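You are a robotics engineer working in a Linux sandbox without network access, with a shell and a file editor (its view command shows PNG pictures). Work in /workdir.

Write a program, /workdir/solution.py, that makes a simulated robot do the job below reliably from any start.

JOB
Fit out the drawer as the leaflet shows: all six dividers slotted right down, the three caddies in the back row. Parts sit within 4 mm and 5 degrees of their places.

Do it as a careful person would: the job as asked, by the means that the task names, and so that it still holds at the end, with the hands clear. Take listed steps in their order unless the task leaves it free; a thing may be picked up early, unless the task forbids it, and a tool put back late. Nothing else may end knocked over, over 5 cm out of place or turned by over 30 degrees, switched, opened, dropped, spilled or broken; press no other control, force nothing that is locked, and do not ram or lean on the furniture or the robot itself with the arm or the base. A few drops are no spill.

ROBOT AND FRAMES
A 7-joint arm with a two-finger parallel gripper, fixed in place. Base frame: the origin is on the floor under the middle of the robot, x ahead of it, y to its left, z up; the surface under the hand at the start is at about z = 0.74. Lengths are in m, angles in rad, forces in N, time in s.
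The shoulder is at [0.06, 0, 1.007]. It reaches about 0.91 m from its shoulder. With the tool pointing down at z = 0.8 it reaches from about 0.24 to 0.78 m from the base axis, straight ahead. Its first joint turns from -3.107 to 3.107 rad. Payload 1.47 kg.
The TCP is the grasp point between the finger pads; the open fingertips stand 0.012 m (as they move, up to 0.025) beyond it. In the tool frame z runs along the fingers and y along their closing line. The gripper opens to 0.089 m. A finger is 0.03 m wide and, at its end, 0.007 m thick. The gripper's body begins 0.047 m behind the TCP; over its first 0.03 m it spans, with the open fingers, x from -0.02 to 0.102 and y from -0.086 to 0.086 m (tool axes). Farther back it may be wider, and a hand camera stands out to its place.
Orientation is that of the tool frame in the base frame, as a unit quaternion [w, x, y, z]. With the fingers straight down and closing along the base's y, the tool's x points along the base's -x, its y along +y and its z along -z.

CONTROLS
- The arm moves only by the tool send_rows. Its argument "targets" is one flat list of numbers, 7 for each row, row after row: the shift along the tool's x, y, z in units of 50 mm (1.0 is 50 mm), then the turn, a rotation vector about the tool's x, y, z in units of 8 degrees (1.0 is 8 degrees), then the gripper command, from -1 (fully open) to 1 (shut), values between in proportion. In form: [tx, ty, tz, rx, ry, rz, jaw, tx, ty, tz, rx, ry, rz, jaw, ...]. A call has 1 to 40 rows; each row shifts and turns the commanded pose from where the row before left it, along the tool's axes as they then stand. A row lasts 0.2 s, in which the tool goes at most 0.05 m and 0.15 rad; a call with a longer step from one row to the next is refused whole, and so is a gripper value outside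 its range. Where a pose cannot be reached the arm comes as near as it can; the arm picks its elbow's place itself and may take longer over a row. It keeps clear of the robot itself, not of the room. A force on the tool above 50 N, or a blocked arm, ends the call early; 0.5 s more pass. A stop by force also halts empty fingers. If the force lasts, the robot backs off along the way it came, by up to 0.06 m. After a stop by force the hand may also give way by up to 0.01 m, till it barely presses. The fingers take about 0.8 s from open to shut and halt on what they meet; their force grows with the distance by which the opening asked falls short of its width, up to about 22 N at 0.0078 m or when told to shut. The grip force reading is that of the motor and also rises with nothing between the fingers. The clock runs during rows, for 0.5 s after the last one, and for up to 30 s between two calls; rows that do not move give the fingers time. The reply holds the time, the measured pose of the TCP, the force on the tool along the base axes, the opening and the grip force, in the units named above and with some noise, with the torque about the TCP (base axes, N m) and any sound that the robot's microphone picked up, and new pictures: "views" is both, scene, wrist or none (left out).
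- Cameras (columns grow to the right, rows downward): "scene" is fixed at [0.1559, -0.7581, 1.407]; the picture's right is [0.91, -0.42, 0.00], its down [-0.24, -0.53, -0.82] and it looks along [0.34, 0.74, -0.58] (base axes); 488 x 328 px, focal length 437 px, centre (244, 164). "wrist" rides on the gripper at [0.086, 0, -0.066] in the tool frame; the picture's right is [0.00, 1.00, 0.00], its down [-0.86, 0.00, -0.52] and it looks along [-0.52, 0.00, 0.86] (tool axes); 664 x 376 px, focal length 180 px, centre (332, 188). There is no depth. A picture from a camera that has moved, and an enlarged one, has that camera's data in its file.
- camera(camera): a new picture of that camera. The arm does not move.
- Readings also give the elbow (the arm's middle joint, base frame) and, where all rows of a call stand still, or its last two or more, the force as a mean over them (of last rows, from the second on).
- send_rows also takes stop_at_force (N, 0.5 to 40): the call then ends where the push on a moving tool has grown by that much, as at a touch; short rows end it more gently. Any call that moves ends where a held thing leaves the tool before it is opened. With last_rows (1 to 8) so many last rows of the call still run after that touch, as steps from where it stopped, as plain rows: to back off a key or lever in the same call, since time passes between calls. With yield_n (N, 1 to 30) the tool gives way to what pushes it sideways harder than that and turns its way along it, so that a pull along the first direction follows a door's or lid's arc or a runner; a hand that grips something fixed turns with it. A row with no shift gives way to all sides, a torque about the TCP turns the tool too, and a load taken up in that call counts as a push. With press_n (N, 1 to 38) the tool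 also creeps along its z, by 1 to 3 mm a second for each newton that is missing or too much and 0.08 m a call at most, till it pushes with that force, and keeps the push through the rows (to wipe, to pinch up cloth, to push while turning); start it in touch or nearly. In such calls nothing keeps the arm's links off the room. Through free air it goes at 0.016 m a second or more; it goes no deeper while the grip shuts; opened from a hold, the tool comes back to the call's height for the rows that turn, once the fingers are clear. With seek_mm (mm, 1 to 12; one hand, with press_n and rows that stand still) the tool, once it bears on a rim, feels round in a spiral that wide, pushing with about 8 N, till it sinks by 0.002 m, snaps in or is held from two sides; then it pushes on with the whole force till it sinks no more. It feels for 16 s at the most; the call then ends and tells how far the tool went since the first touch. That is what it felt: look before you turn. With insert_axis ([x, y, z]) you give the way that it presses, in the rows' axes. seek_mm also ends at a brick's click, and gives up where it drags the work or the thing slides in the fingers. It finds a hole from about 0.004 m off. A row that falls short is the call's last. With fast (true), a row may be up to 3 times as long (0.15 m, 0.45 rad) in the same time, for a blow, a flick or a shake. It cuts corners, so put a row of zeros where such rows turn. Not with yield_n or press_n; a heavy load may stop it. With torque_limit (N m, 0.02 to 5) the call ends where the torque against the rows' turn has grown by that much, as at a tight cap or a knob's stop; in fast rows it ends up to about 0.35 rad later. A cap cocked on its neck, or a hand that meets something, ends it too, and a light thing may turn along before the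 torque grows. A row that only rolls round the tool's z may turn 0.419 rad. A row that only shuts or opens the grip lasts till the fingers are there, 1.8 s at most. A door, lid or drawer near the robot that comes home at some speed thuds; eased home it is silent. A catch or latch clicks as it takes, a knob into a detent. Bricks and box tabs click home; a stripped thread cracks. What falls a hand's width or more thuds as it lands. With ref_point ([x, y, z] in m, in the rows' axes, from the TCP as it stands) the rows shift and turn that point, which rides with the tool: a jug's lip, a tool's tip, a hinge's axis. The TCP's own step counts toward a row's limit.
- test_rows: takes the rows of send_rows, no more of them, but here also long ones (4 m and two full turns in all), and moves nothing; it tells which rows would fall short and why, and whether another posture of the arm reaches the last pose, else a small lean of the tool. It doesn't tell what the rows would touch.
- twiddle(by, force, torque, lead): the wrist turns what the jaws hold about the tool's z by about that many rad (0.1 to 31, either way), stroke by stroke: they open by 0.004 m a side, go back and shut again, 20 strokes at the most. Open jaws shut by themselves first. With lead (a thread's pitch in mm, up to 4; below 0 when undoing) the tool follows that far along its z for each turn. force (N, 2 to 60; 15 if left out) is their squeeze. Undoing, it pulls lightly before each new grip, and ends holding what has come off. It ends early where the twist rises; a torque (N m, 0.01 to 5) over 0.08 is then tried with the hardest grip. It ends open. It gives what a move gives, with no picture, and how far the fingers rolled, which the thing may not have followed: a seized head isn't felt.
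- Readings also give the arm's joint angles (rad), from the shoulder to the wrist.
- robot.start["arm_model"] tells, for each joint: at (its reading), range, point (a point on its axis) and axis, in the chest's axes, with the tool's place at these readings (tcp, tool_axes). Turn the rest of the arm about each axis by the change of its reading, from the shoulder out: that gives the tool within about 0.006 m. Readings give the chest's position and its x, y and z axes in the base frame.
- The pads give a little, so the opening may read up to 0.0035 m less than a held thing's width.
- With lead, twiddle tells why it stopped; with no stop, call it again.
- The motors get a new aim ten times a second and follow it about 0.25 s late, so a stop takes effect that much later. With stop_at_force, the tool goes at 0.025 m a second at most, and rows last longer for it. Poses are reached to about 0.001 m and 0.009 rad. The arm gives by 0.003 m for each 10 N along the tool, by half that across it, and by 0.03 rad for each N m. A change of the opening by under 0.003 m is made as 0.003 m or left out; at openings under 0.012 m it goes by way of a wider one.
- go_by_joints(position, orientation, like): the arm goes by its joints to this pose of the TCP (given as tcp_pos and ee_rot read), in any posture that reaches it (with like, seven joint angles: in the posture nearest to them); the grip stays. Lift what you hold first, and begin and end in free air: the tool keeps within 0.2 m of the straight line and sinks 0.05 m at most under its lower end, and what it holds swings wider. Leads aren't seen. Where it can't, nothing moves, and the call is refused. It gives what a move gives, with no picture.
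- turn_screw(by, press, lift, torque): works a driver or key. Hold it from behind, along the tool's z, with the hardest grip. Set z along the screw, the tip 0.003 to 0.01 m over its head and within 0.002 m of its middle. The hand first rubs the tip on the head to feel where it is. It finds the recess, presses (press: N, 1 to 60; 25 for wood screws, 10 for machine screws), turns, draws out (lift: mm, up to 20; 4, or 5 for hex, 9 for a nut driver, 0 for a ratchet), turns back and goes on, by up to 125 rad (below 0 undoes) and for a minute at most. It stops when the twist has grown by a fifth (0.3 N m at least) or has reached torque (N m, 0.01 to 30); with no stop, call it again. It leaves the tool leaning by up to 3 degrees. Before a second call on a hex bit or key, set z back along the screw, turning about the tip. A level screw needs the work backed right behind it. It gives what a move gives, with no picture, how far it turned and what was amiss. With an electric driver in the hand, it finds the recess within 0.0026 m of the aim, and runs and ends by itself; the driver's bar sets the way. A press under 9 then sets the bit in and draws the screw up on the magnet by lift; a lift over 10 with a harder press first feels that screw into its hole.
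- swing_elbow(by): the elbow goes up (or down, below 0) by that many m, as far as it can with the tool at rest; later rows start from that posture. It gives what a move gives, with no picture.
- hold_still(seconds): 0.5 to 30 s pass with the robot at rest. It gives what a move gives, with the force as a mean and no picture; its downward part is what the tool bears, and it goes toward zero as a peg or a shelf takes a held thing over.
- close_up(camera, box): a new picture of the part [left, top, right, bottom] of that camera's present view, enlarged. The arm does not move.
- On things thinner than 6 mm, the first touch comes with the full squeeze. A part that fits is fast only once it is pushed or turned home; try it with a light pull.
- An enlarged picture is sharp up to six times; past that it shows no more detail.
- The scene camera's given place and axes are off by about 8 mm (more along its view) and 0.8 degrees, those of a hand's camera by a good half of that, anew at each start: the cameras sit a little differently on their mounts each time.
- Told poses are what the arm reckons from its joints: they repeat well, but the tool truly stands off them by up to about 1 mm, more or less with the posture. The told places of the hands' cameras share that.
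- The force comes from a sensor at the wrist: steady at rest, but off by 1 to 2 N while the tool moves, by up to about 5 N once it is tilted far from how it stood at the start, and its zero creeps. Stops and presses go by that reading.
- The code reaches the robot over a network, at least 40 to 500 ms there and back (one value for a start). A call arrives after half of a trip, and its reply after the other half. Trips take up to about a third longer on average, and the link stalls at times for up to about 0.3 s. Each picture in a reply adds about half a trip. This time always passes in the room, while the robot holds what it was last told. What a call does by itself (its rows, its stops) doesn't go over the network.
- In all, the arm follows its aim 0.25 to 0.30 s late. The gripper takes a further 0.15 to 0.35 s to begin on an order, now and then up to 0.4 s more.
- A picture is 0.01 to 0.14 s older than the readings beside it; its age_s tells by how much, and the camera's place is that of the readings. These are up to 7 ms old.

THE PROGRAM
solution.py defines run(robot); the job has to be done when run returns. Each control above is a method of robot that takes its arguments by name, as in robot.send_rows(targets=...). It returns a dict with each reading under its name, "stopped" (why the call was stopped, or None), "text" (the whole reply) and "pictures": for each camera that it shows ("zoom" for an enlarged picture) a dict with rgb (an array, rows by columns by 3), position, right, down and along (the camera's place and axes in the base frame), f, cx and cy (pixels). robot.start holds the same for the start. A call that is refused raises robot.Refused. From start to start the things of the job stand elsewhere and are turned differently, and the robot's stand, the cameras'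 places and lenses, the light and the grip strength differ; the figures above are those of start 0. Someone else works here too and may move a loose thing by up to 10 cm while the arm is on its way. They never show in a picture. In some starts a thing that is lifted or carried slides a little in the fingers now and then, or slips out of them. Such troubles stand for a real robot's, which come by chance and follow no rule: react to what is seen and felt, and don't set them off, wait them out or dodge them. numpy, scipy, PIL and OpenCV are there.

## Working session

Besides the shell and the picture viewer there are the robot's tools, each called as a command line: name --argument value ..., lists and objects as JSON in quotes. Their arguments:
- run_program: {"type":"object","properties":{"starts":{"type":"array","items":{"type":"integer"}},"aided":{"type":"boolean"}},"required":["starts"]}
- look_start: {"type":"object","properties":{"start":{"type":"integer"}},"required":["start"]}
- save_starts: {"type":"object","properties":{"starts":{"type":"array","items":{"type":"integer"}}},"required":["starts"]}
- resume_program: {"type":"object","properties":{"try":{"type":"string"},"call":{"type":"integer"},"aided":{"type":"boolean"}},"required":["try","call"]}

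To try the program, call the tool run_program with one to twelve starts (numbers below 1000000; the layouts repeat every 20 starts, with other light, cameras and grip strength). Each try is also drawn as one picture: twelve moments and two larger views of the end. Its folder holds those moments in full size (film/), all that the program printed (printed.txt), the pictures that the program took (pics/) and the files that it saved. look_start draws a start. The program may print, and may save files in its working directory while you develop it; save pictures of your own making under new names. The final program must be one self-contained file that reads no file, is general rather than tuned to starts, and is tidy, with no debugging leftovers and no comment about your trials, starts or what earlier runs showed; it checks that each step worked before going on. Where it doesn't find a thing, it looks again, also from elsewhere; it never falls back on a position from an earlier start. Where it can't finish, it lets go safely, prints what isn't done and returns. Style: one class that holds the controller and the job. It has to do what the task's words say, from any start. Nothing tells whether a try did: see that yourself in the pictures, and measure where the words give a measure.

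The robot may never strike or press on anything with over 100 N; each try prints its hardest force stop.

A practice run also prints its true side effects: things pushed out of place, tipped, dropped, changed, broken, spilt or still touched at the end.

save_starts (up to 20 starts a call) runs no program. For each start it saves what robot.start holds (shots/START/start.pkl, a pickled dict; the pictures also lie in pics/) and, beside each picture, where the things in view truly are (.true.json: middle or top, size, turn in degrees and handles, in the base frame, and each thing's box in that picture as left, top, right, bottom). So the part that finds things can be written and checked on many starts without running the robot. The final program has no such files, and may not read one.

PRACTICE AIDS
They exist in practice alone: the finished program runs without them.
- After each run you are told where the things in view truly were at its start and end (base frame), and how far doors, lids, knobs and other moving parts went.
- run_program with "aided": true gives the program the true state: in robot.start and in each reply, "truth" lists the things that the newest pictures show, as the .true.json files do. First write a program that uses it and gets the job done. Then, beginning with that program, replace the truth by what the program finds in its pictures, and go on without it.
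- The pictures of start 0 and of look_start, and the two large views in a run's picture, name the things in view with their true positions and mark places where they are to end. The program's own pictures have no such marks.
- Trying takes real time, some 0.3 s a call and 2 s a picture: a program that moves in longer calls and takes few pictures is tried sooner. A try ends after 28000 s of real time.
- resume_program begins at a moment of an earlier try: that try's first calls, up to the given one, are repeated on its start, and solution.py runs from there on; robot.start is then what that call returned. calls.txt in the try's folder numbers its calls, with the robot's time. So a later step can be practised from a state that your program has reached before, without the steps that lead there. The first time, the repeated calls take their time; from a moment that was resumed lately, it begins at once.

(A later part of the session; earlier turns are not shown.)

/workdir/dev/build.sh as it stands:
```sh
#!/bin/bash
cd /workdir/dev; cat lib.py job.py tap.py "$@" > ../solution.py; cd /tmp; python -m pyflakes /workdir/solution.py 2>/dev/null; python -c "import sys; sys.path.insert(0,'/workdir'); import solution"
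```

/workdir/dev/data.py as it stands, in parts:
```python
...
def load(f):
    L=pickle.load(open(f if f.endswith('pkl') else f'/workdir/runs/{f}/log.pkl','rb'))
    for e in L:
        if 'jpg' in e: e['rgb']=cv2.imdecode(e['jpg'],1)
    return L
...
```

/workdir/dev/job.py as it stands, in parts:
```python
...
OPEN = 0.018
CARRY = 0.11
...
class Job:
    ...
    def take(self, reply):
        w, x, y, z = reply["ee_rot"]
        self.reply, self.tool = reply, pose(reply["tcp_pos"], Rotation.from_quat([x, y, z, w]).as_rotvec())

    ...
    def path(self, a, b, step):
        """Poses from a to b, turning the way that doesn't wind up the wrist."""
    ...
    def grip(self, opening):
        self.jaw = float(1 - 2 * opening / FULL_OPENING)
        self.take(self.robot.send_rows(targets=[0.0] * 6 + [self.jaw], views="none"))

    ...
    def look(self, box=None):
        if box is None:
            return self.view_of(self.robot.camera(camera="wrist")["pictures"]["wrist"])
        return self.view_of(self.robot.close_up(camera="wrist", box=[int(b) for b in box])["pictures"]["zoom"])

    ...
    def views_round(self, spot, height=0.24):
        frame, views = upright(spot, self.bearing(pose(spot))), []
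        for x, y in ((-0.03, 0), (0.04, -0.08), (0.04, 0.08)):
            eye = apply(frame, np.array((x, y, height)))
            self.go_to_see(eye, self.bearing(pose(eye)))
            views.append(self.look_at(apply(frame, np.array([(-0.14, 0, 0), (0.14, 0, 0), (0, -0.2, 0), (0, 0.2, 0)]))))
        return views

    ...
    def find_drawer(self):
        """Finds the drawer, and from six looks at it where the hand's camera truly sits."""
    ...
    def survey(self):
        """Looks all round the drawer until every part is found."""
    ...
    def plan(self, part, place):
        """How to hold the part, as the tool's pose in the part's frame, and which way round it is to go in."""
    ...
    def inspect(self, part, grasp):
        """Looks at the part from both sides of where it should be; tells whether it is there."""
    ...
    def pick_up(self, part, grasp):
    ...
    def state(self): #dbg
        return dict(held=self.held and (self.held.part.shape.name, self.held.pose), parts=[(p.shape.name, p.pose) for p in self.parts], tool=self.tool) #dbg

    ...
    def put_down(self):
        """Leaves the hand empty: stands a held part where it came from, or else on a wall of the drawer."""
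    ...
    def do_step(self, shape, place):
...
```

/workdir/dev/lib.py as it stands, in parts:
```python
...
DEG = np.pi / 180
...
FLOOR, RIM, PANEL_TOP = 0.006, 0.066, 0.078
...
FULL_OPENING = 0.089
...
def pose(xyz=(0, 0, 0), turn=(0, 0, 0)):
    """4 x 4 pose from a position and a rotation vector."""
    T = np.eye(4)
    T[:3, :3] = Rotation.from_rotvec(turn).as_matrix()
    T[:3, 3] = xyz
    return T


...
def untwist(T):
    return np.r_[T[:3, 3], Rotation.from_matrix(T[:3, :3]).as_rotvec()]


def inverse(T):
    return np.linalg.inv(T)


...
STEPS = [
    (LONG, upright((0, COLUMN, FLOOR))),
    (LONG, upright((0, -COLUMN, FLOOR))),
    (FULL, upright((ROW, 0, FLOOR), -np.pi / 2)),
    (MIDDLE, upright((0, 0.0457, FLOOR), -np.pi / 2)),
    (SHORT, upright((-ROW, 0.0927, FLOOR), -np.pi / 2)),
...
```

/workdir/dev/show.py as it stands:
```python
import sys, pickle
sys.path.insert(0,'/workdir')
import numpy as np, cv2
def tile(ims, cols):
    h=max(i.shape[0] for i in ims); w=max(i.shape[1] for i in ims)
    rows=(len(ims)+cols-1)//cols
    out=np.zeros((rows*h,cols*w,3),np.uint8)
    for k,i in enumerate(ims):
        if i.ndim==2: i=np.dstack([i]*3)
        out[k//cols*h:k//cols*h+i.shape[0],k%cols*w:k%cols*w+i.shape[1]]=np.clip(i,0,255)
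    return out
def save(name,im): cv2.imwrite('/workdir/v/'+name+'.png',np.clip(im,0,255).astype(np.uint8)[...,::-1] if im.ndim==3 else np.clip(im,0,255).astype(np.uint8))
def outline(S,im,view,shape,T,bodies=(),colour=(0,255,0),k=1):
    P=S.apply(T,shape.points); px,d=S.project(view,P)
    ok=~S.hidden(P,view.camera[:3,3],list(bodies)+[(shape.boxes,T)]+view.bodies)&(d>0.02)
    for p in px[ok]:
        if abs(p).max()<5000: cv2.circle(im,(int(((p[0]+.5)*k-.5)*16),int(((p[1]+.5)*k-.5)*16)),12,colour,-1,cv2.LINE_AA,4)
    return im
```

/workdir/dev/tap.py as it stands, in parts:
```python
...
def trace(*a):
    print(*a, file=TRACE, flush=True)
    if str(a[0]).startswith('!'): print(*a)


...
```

```bash
cd /workdir; grep -v -e found -e 'plan ' runs/018_start7/trace.txt | cut -c1-170 | head -60; grep -h 'grip ' runs/018_start*/trace.txt | awk '{printf "%s/%s ", $2,$3}'; tail -8 runs/018_start6/trace.txt | cut -c1-200
```

```text
cal 6 0.94 [  2.93  -1.41  -4.02  -2.36   1.73 -10.33] [534.71 331.21 747.86  -0.16   0.05 785.53]
  inspect [ 0.19  0.17 -0.09  0.67 -1.22 -0.12] 0.89 303 0
    grip 0.6 0.93 [-0.89  0.74 29.17]
    grip 0.5 0.94 [-1.    0.94 28.79]
    drawer [-0.13  0.39  0.16  0.31 -0.04 -0.18] 0.92 598
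    grip 0.8 0.90 [-0.28  0.1  29.16]
    drawer [-0.03 -0.13  0.32  0.12 -0.32  0.  ] 0.94 500
    above    A [ 1.43 -0.06 62.63] B [ 1.3   0.87 70.38] F [ 0.21  0.07 -0.6 ] T [-0.01  0.03 -0.01]
    entered  A [ 0.11 -0.06 50.44] B [ 0.11  0.23 49.71] F [ 1.13  0.28 -0.4 ] T [-0.01  0.01 -0.03]
    grip 1.0 0.97 [-1.11  0.18 29.07]
    down     A [0.01 0.19 0.23] B [0.01 0.49 0.13] F [2.97 0.57 6.2 ] T [-0.07 -0.25 -0.06]
  inspect [-0.77 -0.15 -0.36 -0.78  2.19  0.8 ] 0.93 234 0
  inspect [ 0.39 -0.02  0.44  0.92 -1.82  0.63] 0.88 299 0
    grip 1.0 0.99 [-0.93  0.03 29.03]
    grip 1.0 0.93 [-0.29  0.99 28.14]
    drawer [-0.04 -0.11  0.11  0.22 -0.02  0.41] 0.94 561
    grip 1.0 0.94 [-0.63 -0.39 28.35]
    drawer [ 0.07 -0.03  0.25 -0.12 -0.11 -0.23] 0.93 450
    above    A [ 1.02  0.03 63.01] B [ 0.91 -1.26 70.03] F [ 0.28  0.28 -0.4 ] T [-0.04  0.03 -0.01]
   stop 76 140.3 MAIN/do_step/insert/move stopped in row 11: the force on the tool changed by as much  []
    entered  A [-0.25  0.2  55.54] B [-0.25 -0.03 55.46] F [ 0.92  0.49 -0.2 ] T [-0.06  0.01  0.  ]
! entry failed long divider 140.3 56
    grip 1.2 0.93 [ 0.07 -0.15 28.63]
    grip 1.1 0.94 [-1.04  0.96 30.77]
    drawer [ 0.35 -0.22  0.35 -0.14 -0.47  0.48] 0.81 482
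    grip 1.1 0.90 [-0.38 -0.35 27.84]
    drawer [-0.42  0.18  0.12 -0.14 -0.14 -0.41] 0.91 452
    above    A [ 1.34  1.08 62.54] B [ 1.21  0.82 70.5 ] F [ 0.14  0.28 -0.5 ] T [-0.03  0.01  0.01]
    entered  A [-0.1   0.47 49.82] B [-0.1   0.67 50.19] F [ 0.21  0.07 -0.5 ] T [-0.03  0.01 -0.03]
    grip 1.7 0.99 [-0.8   0.29 28.13]
    down     A [-0.26  0.79  0.54] B [-0.26  0.55  0.46] F [ 1.98 -0.28  5.4 ] T [-0.07 -0.18 -0.03]
  inspect [-0.64  0.78 -0.75  6.27  1.99 -0.05] 0.95 214 0
  inspect [-0.16 -0.13  0.16 -2.6   0.75  0.44] 0.95 293 0
    grip 1.5 1.00 [-0.72 -0.07 29.19]
    grip 0.5 1.00 [-0.6  -0.02 29.52]
    drawer [ 0.39 -0.   -0.25 -0.24  0.32  0.35] 0.82 430
    grip 0.5 1.00 [ 0.42  0.78 28.39]
    drawer [ 0.19 -0.04 -0.12 -0.25  0.53 -0.55] 0.85 360
    above    A [ 1.29 -0.68 64.5 ] B [ 1.18 -0.2  72.22] F [ 0.14  0.14 -0.8 ] T [-0.03  0.01 -0.  ]
    entered  A [-0.87 -0.12 48.9 ] B [-0.87 -0.16 50.01] F [ 0.21 -0.35 -0.5 ] T [-0.02 -0.04 -0.05]
    grip 0.6 1.00 [-0.12  1.15 28.69]
    down     A [-0.88 -0.51 -0.14] B [-0.88 -0.55  0.45] F [0.21 2.48 4.7 ] T [ 0.04 -0.04 -0.07]
  inspect [-0.55  0.03  0.01  2.63 -0.99  0.71] 0.98 238 0
  inspect [-0.33 -0.28 -0.01 -3.51 -0.38 -1.17] 0.93 259 86
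    grip 0.5 1.00 [ 0.44  0.35 28.73]
    grip 0.6 1.00 [-0.1   0.09 28.96]
    drawer [-0.15  0.33 -0.25 -0.04  0.24  0.47] 0.81 446
    grip 0.6 1.00 [-0.24 -1.26 28.85]
    drawer [-0.12  0.01 -0.14 -0.06  0.21 -0.31] 0.76 299
    above    A [ 1.46  1.27 62.3 ] B [ 1.35  0.15 68.78] F [ 0.64 -0.21 -0.4 ] T [0.03 0.08 0.  ]
    entered  A [-0.33  0.41 49.76] B [-0.33  0.51 49.7 ] F [ 0.71 -0.   -0.1 ] T [ 0.01  0.03 -0.03]
    grip 0.6 1.00 [ 0.1  -0.44 29.42]
    down     A [-0.27  0.63 -0.14] B [-0.27  0.73 -0.2 ] F [ 0.14 -1.98  5.1 ] T [-0.06  0.06  0.01]
  inspect [-0.4   0.6  -0.5   1.37  0.59  3.87] 0.94 166 18
  inspect [-0.02 -0.36  0.66 -1.48 -3.44 -2.69] 0.96 188 45
    grip 0.5 0.93 [ 0.06  0.47 29.27]
    grip 0.4 1.00 [-0.29 -0.19 28.86]
    drawer [ 0.05 -0.01  0.1   0.39  0.01  0.09] 0.92 745
    grip 0.6 1.00 [ 0.21 -0.85 28.75]
    drawer [ 0.33 -0.06  0.04  0.18  0.5   0.21] 0.85 465
0.7/1.00 0.4/0.92 0.8/0.97 1.2/1.00 0.3/1.00 1.5/1.00 1.4/1.00 2.3/1.00 1.3/1.00 0.6/1.00 0.6/1.00 0.6/1.00 0.3/1.00 0.4/1.00 0.7/1.00 0.3/1.00 0.3/0.95 1.0/1.00 1.0/1.00 0.9/1.00 0.9/0.98 0.5/0.91 0.6/0.91 1.2/1.00 0.6/0.99 0.7/0.97 0.6/0.96 0.4/0.89 0.7/0.98 0.7/0.97 0.7/0.93 0.4/0.90 0.7/0.99 0.4/0.99 0.5/0.98 0.2/0.85 0.8/1.00 0.5/0.86 0.9/0.94 0.6/0.97 0.3/1.00 0.4/0.94 1.1/1.00 0.5/1.00 1.3/1.00 0.5/1.00 0.5/1.00 0.6/1.00 0.5/1.00 1.1/0.81 0.7/0.69 0.8/0.75 0.5/0.93 0.7/0.93 0.8/0.96 0.7/0.96 1.2/0.91 0.8/0.89 1.0/0.91 1.1/0.98 0.5/0.91 0.6/0.94 0.6/0.98 0.2/0.91 0.7/0.92 0.9/0.94 0.9/0.96 0.6/0.86 0.2/0.84 0.6/0.93 0.5/0.94 0.8/0.90 1.0/0.97 1.0/0.99 1.0/0.93 1.0/0.94 1.2/0.93 1.1/0.94 1.1/0.90 1.7/0.99 1.5/1.00 0.5/1.00 0.5/1.00 0.6/1.00 0.5/1.00 0.6/1.00 0.6/1.00 0.6/1.00 0.5/0.93 0.4/1.00 0.6/1.00 0.5/1.00 0.5/0.96 1.4/0.96 1.3/0.96 1.4/0.96 0.4/0.87 0.4/1.00 0.2/0.96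 0.3/1.00 1.0/0.95 1.0/0.97 1.0/0.95 0.8/0.87 0.5/0.99 0.6/0.99 0.6/1.00 0.6/0.97 0.6/0.99 0.6/0.99 0.3/0.83 0.4/1.00 0.7/1.00 0.7/1.00 0.9/1.00 0.4/1.00 0.8/1.00 0.7/1.00 0.3/1.00 0.1/1.00 0.6/1.00 0.5/1.00 0.6/1.00 0.6/1.00 1.0/1.00 1.0/1.00 1.1/1.00 0.6/1.00 0.2/0.98 0.3/0.96 0.2/0.96 1.2/0.98 0.7/1.00 0.7/0.98 0.7/0.98 0.5/0.99 0.7/0.98 0.6/0.97 0.3/0.90 0.6/0.98 0.7/0.95 0.8/0.96 0.5/0.90 0.7/0.97 0.5/0.94 0.5/0.98 0.2/0.94   plan caddy 1 [ 0.  0. 73.] lean 0
    grip 0.2 0.84 [-2.32 -0.37 39.6 ]
   stop 280 375.7 MAIN/do_step/insert/travel/move stopped in row 7: the held thing left the tool; the commande ['heard: thud']
! trouble 375.7 caddy stopped in row 7: the held thing left the tool; the commanded pose is now the measured one
  plan caddy 0 [ 0.  0. 73.] lean 0
  inspect [-6.04 -4.76 -4.95 16.63 15.03 38.91] 0.17 65 0
! GAVE UP the caddy is nowhere to be seen
! end: calls 291 pics 109 time 387.1 cpu 41
```

```bash
cd /workdir/dev; python - <<'EOF'
from data import *
L=load('018_start6')
print([ (e['tag'][-25:],e['time']) for e in L[-7:]])
save('a',tile([e['rgb'] for e in L[-4:]],2))
print([t for t in L[-1]['truth'] if 'caddy' in t['name']])
EOF
tail -14 ../runs/018_start6/calls.txt | cut -c1-200
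```

```text
[('MAIN/do_step/pick_up', None), ('o_step/pick_up/check_grip', None), ('N/do_step/inspect/look_at', None), ('N/do_step/inspect/look_at', None), ('earch/views_round/look_at', None), ('earch/views_round/look_at', None), ('earch/views_round/look_at', None)]
[{'name': 'oak caddy', 'centre': [0.343, -0.31, 0.776], 'size': [0.086, 0.055, 0.078], 'yaw': -7.0, 'tilt': 90, 'foot_top_z': [0.749, 0.804]}, {'name': 'oak caddy', 'centre': [0.5, 0.005, 0.794], 'size': [0.086, 0.055, 0.078], 'yaw': 90.0, 'tilt': 0, 'foot_top_z': [0.755, 0.833]}, {'name': 'oak caddy', 'centre': [0.502, 0.1, 0.794], 'size': [0.086, 0.055, 0.078], 'yaw': 90.0, 'tilt': 0, 'foot_top_z': [0.755, 0.833]}]
278 373.6 s send_rows
279 373.8 s close_up
280 375.7 s send_rows
281 377.2 s send_rows
282 379.0 s send_rows
283 379.2 s close_up
284 380.9 s send_rows
285 381.1 s close_up
286 383.1 s send_rows
287 383.2 s close_up
288 385.0 s send_rows
289 385.1 s close_up
290 387.1 s send_rows
291 387.2 s close_up
```

View /workdir/v/a.png

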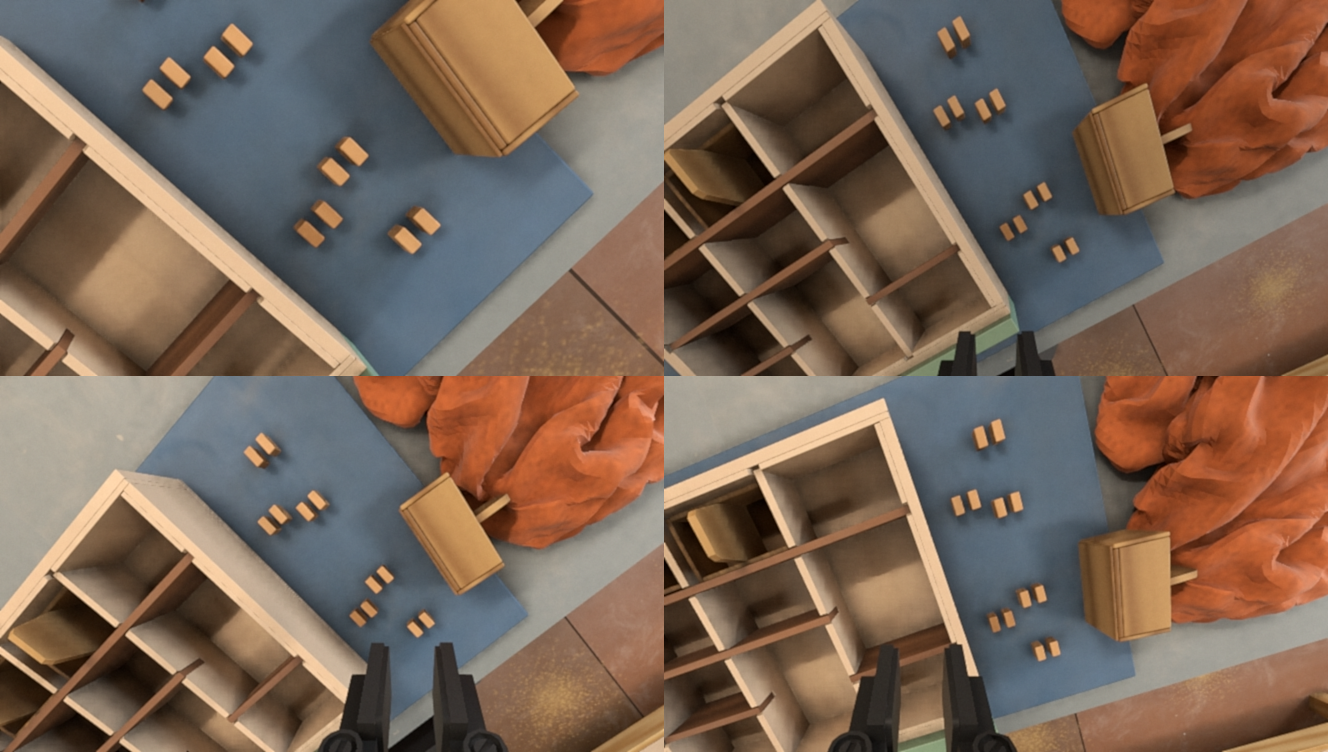

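```bash
cd /workdir/dev; pip list 2>/dev/null | wc -l; pip list 2>/dev/null | tr -s ' ' | tr '\n' ';' | cut -c1-600
cat > drop1.py <<'EOF'


def drop_it(job, part, place, rng):
    grasp, goal = job.plan(part, place)
    job.inspect(part, grasp)
    job.pick_up(part, grasp)
    end = job.drawer @ goal @ pose((0, 0, CARRY - FLOOR)) @ inverse(job.held.pose)
    poses = [job.aim] + job.path(job.aim, end, 0.035)
    n = int(rng.integers(0, len(poses)))
    poses = (poses + [end, end])[:n + 3]
    jaw = float(1 - 2 * 0.014 / FULL_OPENING)
    rows = [np.r_[untwist(inverse(a) @ b) / ([0.05] * 3 + [8 * DEG] * 3), jaw if i >= n else 1.0] for i, (a, b) in enumerate(zip(poses, poses[1:]))]
    job.take(job.robot.send_rows(targets=np.ravel(rows).tolist(), views="none")); job.aim = job.tool.copy(); job.jaw = jaw
    part.pose, job.held = poses[n] @ job.held.pose, None


def MAIN(job):
    rng = np.random.default_rng(int(job.robot.start['pictures']['scene']['rgb'].sum()))
    job.find_drawer(); job.grip(OPEN); job.survey()
    k = int(rng.choice([0, 1, 2, 2, 3, 3, 4, 5]))
    drops = [k, 4 if k < 4 else 6, 7]
    for i, (shape, place) in enumerate(STEPS):
        if i < k: job.do_step(shape, place)
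        elif i in drops:
            try:
                part = [p for p in job.parts if p.shape is shape and p.place is None and p.pose is not None][0]
                drop_it(job, part, place, rng)
                spot = part.pose[:3, 3].copy(); spot[2] = job.drawer[2, 3] + 0.03
                part.pose = None
                job.note = (shape.name, spot)
                job.views_round(spot, 0.27)
                job.note = None
            except RuntimeError as e:
                trace('! trouble', e); job.put_down()
EOF
sed -i "s/return dict(held=self.held/return dict(note=getattr(self, 'note', None), held=self.held/" job.py; ./build.sh drop1.py
```

```text
0
```

run_program --starts '[2,5,7,8,11,12,13,15,16,17,18,19]' --aided true

```text
start 2: the program ran to its end; ended at 307 s after 188 calls; force stops 0; side effects: none; picture: runs/019_start2/film.png
truly, at the start (base frame, m): long divider middle [0.196, 0.582, 0.777], turned 45.0 degrees; long divider middle [0.224, 0.553, 0.777], turned 45.0 degrees; full-width divider middle [0.253, 0.525, 0.777], turned 45.0 degrees; middle divider middle [0.519, 0.259, 0.777], turned 45.0 degrees; short divider middle [0.491, 0.181, 0.777], turned 45.0 degrees; short divider middle [0.597, 0.287, 0.777], turned 45.0 degrees; oak caddy middle [0.504, 0.11, 0.788], turned 45.0 degrees; oak caddy middle [0.586, 0.192, 0.788], turned 45.0 degrees; oak caddy middle [0.668, 0.274, 0.788], turned 45.0 degrees; orange t-shirt middle [0.718, 0.089, 0.759], its own corners (two of the hem, then the upper outer ends) [[0.736, 0.172, 0.742], [0.757, 0.178, 0.742], [0.78, 0.08, 0.741], [0.797, 0.1, 0.742]], the middle of its top edge [0.658, 0.014, 0.761], 23% lying open
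truly, at the end (base frame, m): long divider middle [0.427, 0.368, 0.783], turned 45.0 degrees; long divider middle [0.361, 0.435, 0.783], turned 45.0 degrees; full-width divider middle [0.437, 0.471, 0.816], turned 124.0 degrees; middle divider middle [0.518, 0.26, 0.777], turned 45.0 degrees; short divider middle [0.491, 0.181, 0.777], turned 45.0 degrees; short divider middle [0.443, 0.379, 0.818], turned 2.0 degrees; oak caddy middle [0.504, 0.11, 0.788], turned 45.0 degrees; oak caddy middle [0.604, 0.261, 0.789], turned 55.0 degrees; oak caddy middle [0.674, 0.273, 0.788], turned 49.0 degrees; grooved drawer middle [0.38, 0.388, 0.788], turned -45.0 degrees; parts board middle [0.396, 0.382, 0.751], turned -45.0 degrees; orange t-shirt middle [0.718, 0.089, 0.759], its own corners (two of the hem, then the upper outer ends) [[0.736, 0.172, 0.742], [0.757, 0.178, 0.742], [0.78, 0.08, 0.741], [0.797, 0.1, 0.742]], the middle of its top edge [0.658, 0.014, 0.761], 23% lying open; drawer leaflet middle [0.624, 0.631, 0.873], turned -36.0 degrees
! entry failed long divider 145.7 60
! entry failed long divider 155.6 59
! entry failed long divider 165.3 59
! trouble 166.6 long divider the long divider doesn't go in
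! end: calls 188 pics 74 time 305.9 cpu 38

start 5: the program ran to its end; ended at 156 s after 82 calls; force stops 0; side effects: none; picture: runs/019_start5/film.png
truly, at the start (base frame, m): long divider middle [0.4, 0.272, 0.777], turned 0.0 degrees; long divider middle [0.4, 0.232, 0.777], turned 0.0 degrees; full-width divider middle [0.4, 0.192, 0.777], turned 0.0 degrees; middle divider middle [0.4, -0.185, 0.777], turned 0.0 degrees; short divider middle [0.325, -0.22, 0.777], turned 0.0 degrees; short divider middle [0.475, -0.22, 0.777], turned 0.0 degrees; oak caddy middle [0.284, -0.279, 0.788], turned 0.0 degrees; oak caddy middle [0.4, -0.279, 0.788], turned 0.0 degrees; oak caddy middle [0.516, -0.279, 0.788], turned 0.0 degrees; grooved drawer middle [0.394, 0.005, 0.788], turned -90.0 degrees; parts board middle [0.4, -0.01, 0.751], turned -90.0 degrees; drawer leaflet middle [0.735, -0.089, 0.873], turned -87.0 degrees
truly, at the end (base frame, m): long divider middle [0.412, 0.052, 0.783], turned 0.0 degrees; long divider middle [0.4, 0.232, 0.777], turned 0.0 degrees; full-width divider middle [0.4, 0.192, 0.777], turned 0.0 degrees; middle divider middle [0.4, -0.185, 0.777], turned 0.0 degrees; short divider middle [0.325, -0.22, 0.777], turned 0.0 degrees; short divider middle [0.354, 0.092, 0.799], turned -90.0 degrees; oak caddy middle [0.284, -0.279, 0.788], turned 0.0 degrees; oak caddy middle [0.437, -0.249, 0.789], turned 26.0 degrees; oak caddy middle [0.52, -0.281, 0.788], turned 3.0 degrees; grooved drawer middle [0.393, 0.005, 0.788], turned -90.0 degrees; parts board middle [0.4, -0.01, 0.751], turned -90.0 degrees; drawer leaflet middle [0.735, -0.089, 0.873], turned -87.0 degrees; orange t-shirt middle [0.42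, -0.445, 0.759], its own corners (two of the hem, then the upper outer ends) [[0.492, -0.399, 0.742], [0.511, -0.41, 0.742], [0.458, -0.495, 0.741], [0.484, -0.493, 0.742]], the middle of its top edge [0.325, -0.456, 0.761], 23% lying open
! end: calls 82 pics 33 time 155.7 cpu 32

start 7: the program ran to its end; ended at 249 s after 142 calls; force stops 0; side effects: none; picture: runs/019_start7/film.png
truly, at the start (base frame, m): long divider middle [0.337, 0.511, 0.777], turned 45.0 degrees; long divider middle [0.366, 0.483, 0.777], turned 45.0 degrees; full-width divider middle [0.394, 0.454, 0.777], turned 45.0 degrees; middle divider middle [0.661, 0.188, 0.777], turned 45.0 degrees; short divider middle [0.632, 0.11, 0.777], turned 45.0 degrees; short divider middle [0.738, 0.216, 0.777], turned 45.0 degrees; oak caddy middle [0.645, 0.04, 0.788], turned 45.0 degrees; oak caddy middle [0.727, 0.122, 0.788], turned 45.0 degrees; oak caddy middle [0.809, 0.204, 0.788], turned 45.0 degrees; grooved drawer middle [0.522, 0.318, 0.788], turned -45.0 degrees; parts board middle [0.537, 0.311, 0.751], turned -45.0 degrees
truly, at the end (base frame, m): long divider middle [0.569, 0.298, 0.783], turned 45.0 degrees; long divider middle [0.502, 0.365, 0.783], turned 45.0 degrees; full-width divider middle [0.486, 0.378, 0.818], turned 6.0 degrees; middle divider middle [0.661, 0.188, 0.777], turned 45.0 degrees; short divider middle [0.633, 0.11, 0.777], turned 45.0 degrees; short divider middle [0.534, 0.32, 0.758], turned 44.0 degrees; oak caddy middle [0.645, 0.04, 0.788], turned 45.0 degrees; oak caddy middle [0.717, 0.141, 0.796], turned 54.0 degrees; oak caddy middle [0.809, 0.204, 0.788], turned 45.0 degrees; grooved drawer middle [0.522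, 0.318, 0.788], turned -45.0 degrees; parts board middle [0.537, 0.311, 0.751], turned -45.0 degrees; orange t-shirt middle [0.86, 0.018, 0.759], its own corners (two of the hem, then the upper outer ends) [[0.877, 0.101, 0.742], [0.899, 0.107, 0.742], [0.921, 0.009, 0.741], [0.938, 0.029, 0.742]], the middle of its top edge [0.8, -0.057, 0.761], 23% lying open; drawer leaflet middle [0.846, 0.59, 0.873], turned -42.0 degrees
! end: calls 142 pics 55 time 248.3 cpu 34

start 8: the program ran to its end; ended at 276 s after 202 calls; force stops 0; side effects: none; picture: runs/019_start8/film.png
truly, at the start (base frame, m): long divider middle [0.161, 0.546, 0.777], turned 45.0 degrees; long divider middle [0.189, 0.518, 0.777], turned 45.0 degrees; full-width divider middle [0.217, 0.49, 0.777], turned 45.0 degrees; middle divider middle [0.484, 0.223, 0.777], turned 45.0 degrees; short divider middle [0.456, 0.145, 0.777], turned 45.0 degrees; short divider middle [0.562, 0.252, 0.777], turned 45.0 degrees; oak caddy middle [0.468, 0.075, 0.788], turned 45.0 degrees; oak caddy middle [0.55, 0.157, 0.788], turned 45.0 degrees; oak caddy middle [0.632, 0.239, 0.788], turned 45.0 degrees; grooved drawer middle [0.345, 0.353, 0.788], turned -45.0 degrees; parts board middle [0.36, 0.347, 0.751], turned -45.0 degrees; orange t-shirt middle [0.065, 0.671, 0.757], its own corners (two of the hem, then the upper outer ends) [[0.006, 0.553, 0.742], [-0.044, 0.547, 0.742], [-0.017, 0.691, 0.741], [-0.038, 0.673, 0.741]], the middle of its top edge [0.159, 0.735, 0.742], 25% lying open
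truly, at the end (base frame, m): long divider middle [0.391, 0.333, 0.783], turned 45.0 degrees; long divider middle [0.324, 0.399, 0.783], turned 45.0 degrees; full-width divider middle [0.398, 0.407, 0.783], turned 135.0 degrees; middle divider middle [0.325, 0.399, 0.783], turned -45.0 degrees; short divider middle [0.456, 0.146, 0.777], turned 45.0 degrees; short divider middle [0.258, 0.383, 0.799], turned -45.0 degrees; oak caddy middle [0.468, 0.075, 0.788], turned 45.0 degrees; oak caddy middle [0.392, 0.429, 0.85], turned 117.0 degrees; oak caddy middle [0.569, 0.325, 0.788], turned 46.0 degrees; grooved drawer middle [0.345, 0.353, 0.788], turned -45.0 degrees; parts board middle [0.36, 0.347, 0.751], turned -45.0 degrees; drawer leaflet middle [0.684, 0.505, 0.873], turned -47.0 degrees; orange t-shirt middle [0.683, 0.053, 0.759], its own corners (two of the hem, then the upper outer ends) [[0.701, 0.136, 0.742], [0.722, 0.142, 0.742], [0.744, 0.045, 0.741], [0.761, 0.065, 0.742]], the middle of its top edge [0.623, -0.022, 0.761], 23% lying open
! end: calls 202 pics 77 time 275.8 cpu 36

start 11: the program ran to its end; ended at 379 s after 232 calls; force stops 0; side effects: none; picture: runs/019_start11/film.png
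truly, at the start (base frame, m): long divider middle [0.196, 0.582, 0.777], turned 45.0 degrees; long divider middle [0.224, 0.553, 0.777], turned 45.0 degrees; full-width divider middle [0.253, 0.525, 0.777], turned 45.0 degrees; middle divider middle [0.519, 0.259, 0.777], turned 45.0 degrees; short divider middle [0.491, 0.181, 0.777], turned 45.0 degrees; short divider middle [0.597, 0.287, 0.777], turned 45.0 degrees; oak caddy middle [0.504, 0.11, 0.788], turned 45.0 degrees; oak caddy middle [0.586, 0.192, 0.788], turned 45.0 degrees; oak caddy middle [0.668, 0.274, 0.788], turned 45.0 degrees; grooved drawer middle [0.38, 0.388, 0.788], turned -45.0 degrees; parts board middle [0.396, 0.382, 0.751], turned -45.0 degrees
truly, at the end (base frame, m): long divider middle [0.426, 0.369, 0.783], turned 45.0 degrees; long divider middle [0.36, 0.435, 0.783], turned 45.0 degrees; full-width divider middle [0.434, 0.443, 0.783], turned 135.0 degrees; middle divider middle [0.361, 0.435, 0.783], turned -45.0 degrees; short divider middle [0.287, 0.427, 0.783], turned -45.0 degrees; short divider middle [0.479, 0.238, 0.794], turned -177.0 degrees; oak caddy middle [0.504, 0.11, 0.788], turned 45.0 degrees; oak caddy middle [0.474, 0.334, 0.794], turned 47.0 degrees; oak caddy middle [0.482, 0.384, 0.838], turned 95.0 degrees; grooved drawer middle [0.38, 0.389, 0.788], turned -45.0 degrees; parts board middle [0.396, 0.382, 0.751], turned -45.0 degrees; drawer leaflet middle [0.716, 0.565, 0.873], turned -41.0 degrees; orange t-shirt middle [0.718, 0.089, 0.759], its own corners (two of the hem, then the upper outer ends) [[0.736, 0.172, 0.742], [0.757, 0.178, 0.742], [0.78, 0.08, 0.741], [0.797, 0.1, 0.742]], the middle of its top edge [0.658, 0.014, 0.761], 23%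 lying open
! end: calls 232 pics 88 time 378.9 cpu 34

start 12: the program ran to its end; ended at 137 s after 82 calls; force stops 0; side effects: none; picture: runs/019_start12/film.png
truly, at the start (base frame, m): long divider middle [0.231, 0.476, 0.777], turned 45.0 degrees; long divider middle [0.26, 0.447, 0.777], turned 45.0 degrees; full-width divider middle [0.288, 0.419, 0.777], turned 45.0 degrees; middle divider middle [0.555, 0.153, 0.777], turned 45.0 degrees; short divider middle [0.526, 0.075, 0.777], turned 45.0 degrees; short divider middle [0.632, 0.181, 0.777], turned 45.0 degrees; oak caddy middle [0.539, 0.004, 0.788], turned 45.0 degrees; oak caddy middle [0.621, 0.086, 0.788], turned 45.0 degrees; oak caddy middle [0.703, 0.168, 0.788], turned 45.0 degrees; grooved drawer middle [0.416, 0.282, 0.788], turned -45.0 degrees; parts board middle [0.431, 0.276, 0.751], turned -45.0 degrees; orange t-shirt middle [0.754, -0.017, 0.759], its own corners (two of the hem, then the upper outer ends) [[0.771, 0.066, 0.742], [0.793, 0.072, 0.742], [0.815, -0.026, 0.741], [0.832, -0.006, 0.742]], the middle of its top edge [0.693, -0.092, 0.761], 23% lying open
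truly, at the end (base frame, m): long divider middle [0.281, 0.428, 0.776], turned 45.0 degrees; long divider middle [0.26, 0.447, 0.777], turned 45.0 degrees; full-width divider middle [0.289, 0.418, 0.777], turned 45.0 degrees; middle divider middle [0.556, 0.152, 0.777], turned 45.0 degrees; short divider middle [0.526, 0.075, 0.777], turned 45.0 degrees; short divider middle [0.457, 0.268, 0.758], turned 136.0 degrees; oak caddy middle [0.539, 0.004, 0.788], turned 45.0 degrees; oak caddy middle [0.579, 0.195, 0.849], turned 85.0 degrees; oak caddy middle [0.703, 0.168, 0.788], turned 45.0 degrees; grooved drawer middle [0.416, 0.282, 0.788], turned -45.0 degrees; parts board middle [0.431, 0.276, 0.751], turned -45.0 degrees; drawer leaflet middle [0.774, 0.494, 0.873], turned -35.0 degrees; orange t-shirt middle [0.754, -0.017, 0.759], its own corners (two of the hem, then the upper outer ends) [[0.771, 0.066, 0.742], [0.793, 0.072, 0.742], [0.815, -0.026, 0.741], [0.832, -0.006, 0.742]], the middle of its top edge [0.693, -0.092, 0.761], 23% lying open
! end: calls 82 pics 33 time 136.4 cpu 30

start 13: the program ran to its end; ended at 144 s after 82 calls; force stops 0; side effects: none; picture: runs/019_start13/film.png
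truly, at the start (base frame, m): long divider middle [0.45, 0.222, 0.777], turned 0.0 degrees; long divider middle [0.45, 0.182, 0.777], turned 0.0 degrees; full-width divider middle [0.45, 0.143, 0.777], turned 0.0 degrees; middle divider middle [0.45, -0.234, 0.777], turned 0.0 degrees; short divider middle [0.375, -0.269, 0.777], turned 0.0 degrees; short divider middle [0.525, -0.27, 0.777], turned 0.0 degrees; oak caddy middle [0.334, -0.328, 0.788], turned 0.0 degrees; oak caddy middle [0.45, -0.329, 0.788], turned 0.0 degrees; oak caddy middle [0.566, -0.329, 0.788], turned 0.0 degrees; orange t-shirt middle [0.47, -0.495, 0.759], its own corners (two of the hem, then the upper outer ends) [[0.542, -0.449, 0.742], [0.561, -0.46, 0.742], [0.508, -0.545, 0.741], [0.534, -0.543, 0.742]], the middle of its top edge [0.375, -0.506, 0.761], 23% lying open; grooved drawer middle [0.444, -0.045, 0.788], turned -90.0 degrees; parts board middle [0.45, -0.06, 0.751], turned -90.0 degrees
truly, at the end (base frame, m): long divider middle [0.456, 0.078, 0.817], turned -1.0 degrees; long divider middle [0.45, 0.183, 0.777], turned 0.0 degrees; full-width divider middle [0.45, 0.143, 0.777], turned 0.0 degrees; middle divider middle [0.45, -0.234, 0.777], turned 0.0 degrees; short divider middle [0.375, -0.269, 0.777], turned 0.0 degrees; oak caddy middle [0.334, -0.328, 0.788], turned 0.0 degrees; oak caddy middle [0.533, -0.1, 0.794], turned 73.0 degrees; oak caddy middle [0.566, -0.328, 0.788], turned 0.0 degrees; grooved drawer middle [0.444, -0.044, 0.788], turned -90.0 degrees; parts board middle [0.45, -0.06, 0.751], turned -90.0 degrees; drawer leaflet middle [0.799, -0.191, 0.873], turned -83.0 degrees
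! end: calls 82 pics 33 time 143.4 cpu 32

start 15: the program ran to its end; ended at 328 s after 264 calls; force stops 0; side effects: none; picture: runs/019_start15/film.png
truly, at the start (base frame, m): long divider middle [0.302, 0.476, 0.777], turned 45.0 degrees; long divider middle [0.33, 0.447, 0.777], turned 45.0 degrees; full-width divider middle [0.359, 0.419, 0.777], turned 45.0 degrees; middle divider middle [0.625, 0.153, 0.777], turned 45.0 degrees; short divider middle [0.597, 0.075, 0.777], turned 45.0 degrees; short divider middle [0.703, 0.181, 0.777], turned 45.0 degrees; oak caddy middle [0.61, 0.004, 0.788], turned 45.0 degrees; oak caddy middle [0.692, 0.086, 0.788], turned 45.0 degrees; oak caddy middle [0.774, 0.168, 0.788], turned 45.0 degrees; orange t-shirt middle [0.207, 0.6, 0.757], its own corners (two of the hem, then the upper outer ends) [[0.148, 0.482, 0.742], [0.098, 0.476, 0.742], [0.125, 0.62, 0.741], [0.104, 0.602, 0.741]], the middle of its top edge [0.301, 0.664, 0.742], 25% lying open; grooved drawer middle [0.486, 0.282, 0.788], turned -45.0 degrees
truly, at the end (base frame, m): long divider middle [0.533, 0.263, 0.783], turned 45.0 degrees; long divider middle [0.466, 0.329, 0.783], turned 45.0 degrees; full-width divider middle [0.541, 0.337, 0.783], turned -45.0 degrees; middle divider middle [0.531, 0.279, 0.808], turned -1.0 degrees; short divider middle [0.597, 0.075, 0.777], turned 45.0 degrees; short divider middle [0.393, 0.321, 0.783], turned -45.0 degrees; oak caddy middle [0.61, 0.004, 0.788], turned 45.0 degrees; oak caddy middle [0.573, 0.359, 0.848], turned 133.0 degrees; oak caddy middle [0.774, 0.168, 0.788], turned 45.0 degrees; grooved drawer middle [0.486, 0.282, 0.788], turned -45.0 degrees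; parts board middle [0.502, 0.276, 0.751], turned -45.0 degrees; drawer leaflet middle [0.79, 0.447, 0.873], turned -47.0 degrees; orange t-shirt middle [0.207, 0.6, 0.757], its own corners (two of the hem, then the upper outer ends) [[0.148, 0.482, 0.742], [0.098, 0.476, 0.742], [0.125, 0.62, 0.741], [0.104, 0.602, 0.741]], the middle of its top edge [0.301, 0.664, 0.742], 25% lying open
! entry failed long divider 90.0 59
! entry failed long divider 97.0 56
! entry failed long divider 105.6 55
! trouble 106.8 long divider the long divider doesn't go in
! entry failed long divider 167.9 59
! entry failed long divider 174.3 59
! entry failed long divider 180.9 56
! trouble 181.9 long divider the long divider doesn't go in
! end: calls 264 pics 104 time 327.6 cpu 38

start 16: the program ran to its end; ended at 306 s after 188 calls; force stops 0; side effects: none; picture: runs/019_start16/film.png
truly, at the start (base frame, m): long divider middle [0.267, 0.582, 0.777], turned 45.0 degrees; long divider middle [0.295, 0.553, 0.777], turned 45.0 degrees; full-width divider middle [0.323, 0.525, 0.777], turned 45.0 degrees; middle divider middle [0.59, 0.259, 0.777], turned 45.0 degrees; short divider middle [0.562, 0.181, 0.777], turned 45.0 degrees; short divider middle [0.668, 0.287, 0.777], turned 45.0 degrees; oak caddy middle [0.574, 0.11, 0.788], turned 45.0 degrees; oak caddy middle [0.656, 0.192, 0.788], turned 45.0 degrees; oak caddy middle [0.738, 0.274, 0.788], turned 45.0 degrees; grooved drawer middle [0.451, 0.388, 0.788], turned -45.0 degrees; parts board middle [0.467, 0.382, 0.751], turned -45.0 degrees
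truly, at the end (base frame, m): long divider middle [0.498, 0.369, 0.783], turned 45.0 degrees; long divider middle [0.431, 0.435, 0.783], turned 45.0 degrees; full-width divider middle [0.472, 0.417, 0.815], turned -38.0 degrees; middle divider middle [0.59, 0.259, 0.777], turned 45.0 degrees; short divider middle [0.562, 0.181, 0.777], turned 45.0 degrees; short divider middle [0.344, 0.406, 0.79], turned -129.0 degrees; oak caddy middle [0.574, 0.11, 0.788], turned 45.0 degrees; oak caddy middle [0.519, 0.462, 0.811], turned 139.0 degrees; oak caddy middle [0.738, 0.274, 0.788], turned 45.0 degrees; grooved drawer middle [0.451, 0.388, 0.788], turned -45.0 degrees; parts board middle [0.467, 0.382, 0.751], turned -45.0 degrees; drawer leaflet middle [0.767, 0.6, 0.873], turned -25.0 degrees; orange t-shirt middle [0.171, 0.706, 0.757], its own corners (two of the hem, then the upper outer ends) [[0.113, 0.588, 0.742], [0.062, 0.582, 0.742], [0.089, 0.727, 0.741], [0.068, 0.708, 0.741]], the middle of its top edge [0.265, 0.77, 0.742], 25% lying open
! entry failed long divider 98.2 59
! entry failed long divider 107.6 59
! entry failed long divider 118.4 54
! trouble 119.8 long divider the long divider doesn't go in
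! end: calls 188 pics 74 time 305.6 cpu 33

start 17: the program ran to its end; ended at 155 s after 82 calls; force stops 0; side effects: none; picture: runs/019_start17/film.png
truly, at the start (base frame, m): long divider middle [0.161, 0.546, 0.777], turned 45.0 degrees; long divider middle [0.189, 0.518, 0.777], turned 45.0 degrees; full-width divider middle [0.217, 0.49, 0.777], turned 45.0 degrees; middle divider middle [0.484, 0.223, 0.777], turned 45.0 degrees; short divider middle [0.456, 0.145, 0.777], turned 45.0 degrees; short divider middle [0.562, 0.252, 0.777], turned 45.0 degrees; oak caddy middle [0.468, 0.075, 0.788], turned 45.0 degrees; oak caddy middle [0.55, 0.157, 0.788], turned 45.0 degrees; oak caddy middle [0.632, 0.239, 0.788], turned 45.0 degrees; grooved drawer middle [0.345, 0.353, 0.788], turned -45.0 degrees; parts board middle [0.36, 0.347, 0.751], turned -45.0 degrees
truly, at the end (base frame, m): long divider middle [0.325, 0.399, 0.783], turned 45.0 degrees; long divider middle [0.189, 0.518, 0.777], turned 45.0 degrees; full-width divider middle [0.217, 0.49, 0.777], turned 45.0 degrees; middle divider middle [0.484, 0.223, 0.777], turned 45.0 degrees; short divider middle [0.456, 0.145, 0.777], turned 45.0 degrees; short divider middle [0.401, 0.295, 0.758], turned 131.0 degrees; oak caddy middle [0.468, 0.075, 0.788], turned 45.0 degrees; oak caddy middle [0.412, 0.287, 0.807], turned 45.0 degrees; oak caddy middle [0.632, 0.239, 0.788], turned 45.0 degrees; grooved drawer middle [0.345, 0.353, 0.788], turned -45.0 degrees; parts board middle [0.36, 0.347, 0.751], turned -45.0 degrees; drawer leaflet middle [0.565, 0.634, 0.873], turned -43.0 degrees; orange t-shirt middle [0.683, 0.053, 0.759], its own corners (two of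 the hem, then the upper outer ends) [[0.701, 0.136, 0.742], [0.722, 0.142, 0.742], [0.744, 0.045, 0.741], [0.761, 0.065, 0.742]], the middle of its top edge [0.623, -0.022, 0.761], 23% lying open
! end: calls 82 pics 33 time 154.7 cpu 31

start 18: the program ran to its end; ended at 224 s after 150 calls; force stops 0; side effects: drawer long is still touched; picture: runs/019_start18/film.png
truly, at the start (base frame, m): long divider middle [0.4, 0.172, 0.777], turned 0.0 degrees; long divider middle [0.4, 0.132, 0.777], turned 0.0 degrees; full-width divider middle [0.4, 0.092, 0.777], turned 0.0 degrees; middle divider middle [0.4, -0.285, 0.777], turned 0.0 degrees; short divider middle [0.325, -0.32, 0.777], turned 0.0 degrees; short divider middle [0.475, -0.32, 0.777], turned 0.0 degrees; oak caddy middle [0.284, -0.379, 0.788], turned 0.0 degrees; oak caddy middle [0.4, -0.379, 0.788], turned 0.0 degrees; oak caddy middle [0.516, -0.379, 0.788], turned 0.0 degrees; orange t-shirt middle [0.42, -0.545, 0.759], its own corners (two of the hem, then the upper outer ends) [[0.492, -0.499, 0.742], [0.511, -0.51, 0.742], [0.458, -0.595, 0.741], [0.484, -0.593, 0.742]], the middle of its top edge [0.325, -0.556, 0.761], 23% lying open
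truly, at the end (base frame, m): long divider middle [0.4, 0.172, 0.777], turned 0.0 degrees; long divider middle [0.401, 0.132, 0.886], turned 0.0 degrees; full-width divider middle [0.4, 0.092, 0.777], turned 0.0 degrees; middle divider middle [0.4, -0.285, 0.777], turned 0.0 degrees; short divider middle [0.325, -0.32, 0.777], turned 0.0 degrees; short divider middle [0.475, -0.32, 0.777], turned 0.0 degrees; oak caddy middle [0.284, -0.379, 0.788], turned 0.0 degrees; oak caddy middle [0.4, -0.379, 0.788], turned 0.0 degrees; oak caddy middle [0.516, -0.379, 0.788], turned 0.0 degrees; orange t-shirt middle [0.42, 0.328, 0.757], its own corners (two of the hem, then the upper outer ends) [[0.296, 0.286, 0.742], [0.256, 0.317, 0.742], [0.377, 0.4, 0.741], [0.349, 0.402, 0.741]], the middle of its top edge [0.533, 0.307, 0.742], 25% lying open; grooved drawer middle [0.393, -0.095, 0.788], turned -90.0 degrees; parts board middle [0.4, -0.11, 0.751], turned -90.0 degrees; folded orange t-shirt middle [0.752, 0.365, 0.75], turned -1.0 degrees; folded orange t-shirt middle [0.757, 0.371, 0.769], turned 1.0 degrees
! trouble 81.0 long divider the long divider slid in the fingers
! trouble 101.6 long divider the long divider slid in the fingers
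! trouble 121.1 long divider the long divider slid in the fingers
! trouble 141.6 long divider the long divider slid in the fingers
! trouble 161.9 long divider the long divider slid in the fingers
! trouble 182.8 long divider the long divider slid in the fingers
! trouble 203.4 long divider the long divider slid in the fingers
! trouble 223.7 long divider the long divider slid in the fingers
! CRASH Traceback (most recent call last):
  File "solution.py", line 1025, in run
    MAIN(tap.job)
    ~~~~^^^^^^^^^
  File "solution.py", line 1053, in MAIN
    if i < k: job.do_step(shape, place)
              ~~~~~~~~~~~^^^^^^^^^^^^^^
  File "solution.py", line 971, in do_step
    raise LookupError(f"the {shape.name} could not be put in")
LookupError: the long divider could not be put in

! end: calls 150 pics 44 time 223.7 cpu 33

start 19: the program ran to its end; ended at 348 s after 202 calls; force stops 0; side effects: none; picture: runs/019_start19/film.png
truly, at the start (base frame, m): long divider middle [0.267, 0.511, 0.777], turned 45.0 degrees; long divider middle [0.295, 0.483, 0.777], turned 45.0 degrees; full-width divider middle [0.323, 0.454, 0.777], turned 45.0 degrees; middle divider middle [0.59, 0.188, 0.777], turned 45.0 degrees; short divider middle [0.562, 0.11, 0.777], turned 45.0 degrees; short divider middle [0.668, 0.216, 0.777], turned 45.0 degrees; oak caddy middle [0.575, 0.039, 0.788], turned 45.0 degrees; oak caddy middle [0.657, 0.122, 0.788], turned 45.0 degrees; oak caddy middle [0.738, 0.204, 0.788], turned 45.0 degrees; grooved drawer middle [0.451, 0.318, 0.788], turned -45.0 degrees; parts board middle [0.467, 0.311, 0.751], turned -45.0 degrees; orange t-shirt middle [0.789, 0.018, 0.759], its own corners (two of the hem, then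 the upper outer ends) [[0.807, 0.101, 0.742], [0.828, 0.107, 0.742], [0.851, 0.009, 0.741], [0.868, 0.029, 0.742]], the middle of its top edge [0.729, -0.057, 0.761], 23% lying open
truly, at the end (base frame, m): long divider middle [0.498, 0.298, 0.783], turned 45.0 degrees; long divider middle [0.431, 0.364, 0.783], turned 45.0 degrees; full-width divider middle [0.505, 0.372, 0.783], turned -45.0 degrees; middle divider middle [0.432, 0.364, 0.783], turned -45.0 degrees; short divider middle [0.562, 0.11, 0.777], turned 45.0 degrees; short divider middle [0.613, 0.252, 0.776], turned 45.0 degrees; oak caddy middle [0.633, 0.016, 0.775], turned 50.0 degrees; oak caddy middle [0.513, 0.371, 0.85], turned 112.0 degrees; oak caddy middle [0.738, 0.204, 0.788], turned 45.0 degrees; grooved drawer middle [0.451, 0.318, 0.788], turned -45.0 degrees; parts board middle [0.467, 0.311, 0.751], turned -45.0 degrees; orange t-shirt middle [0.79, 0.017, 0.759], its own corners (two of the hem, then the upper outer ends) [[0.807, 0.101, 0.742], [0.828, 0.107, 0.742], [0.851, 0.009, 0.741], [0.868, 0.029, 0.742]], the middle of its top edge [0.73, -0.059, 0.761], 22% lying open
! end: calls 202 pics 77 time 347.1 cpu 35
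```

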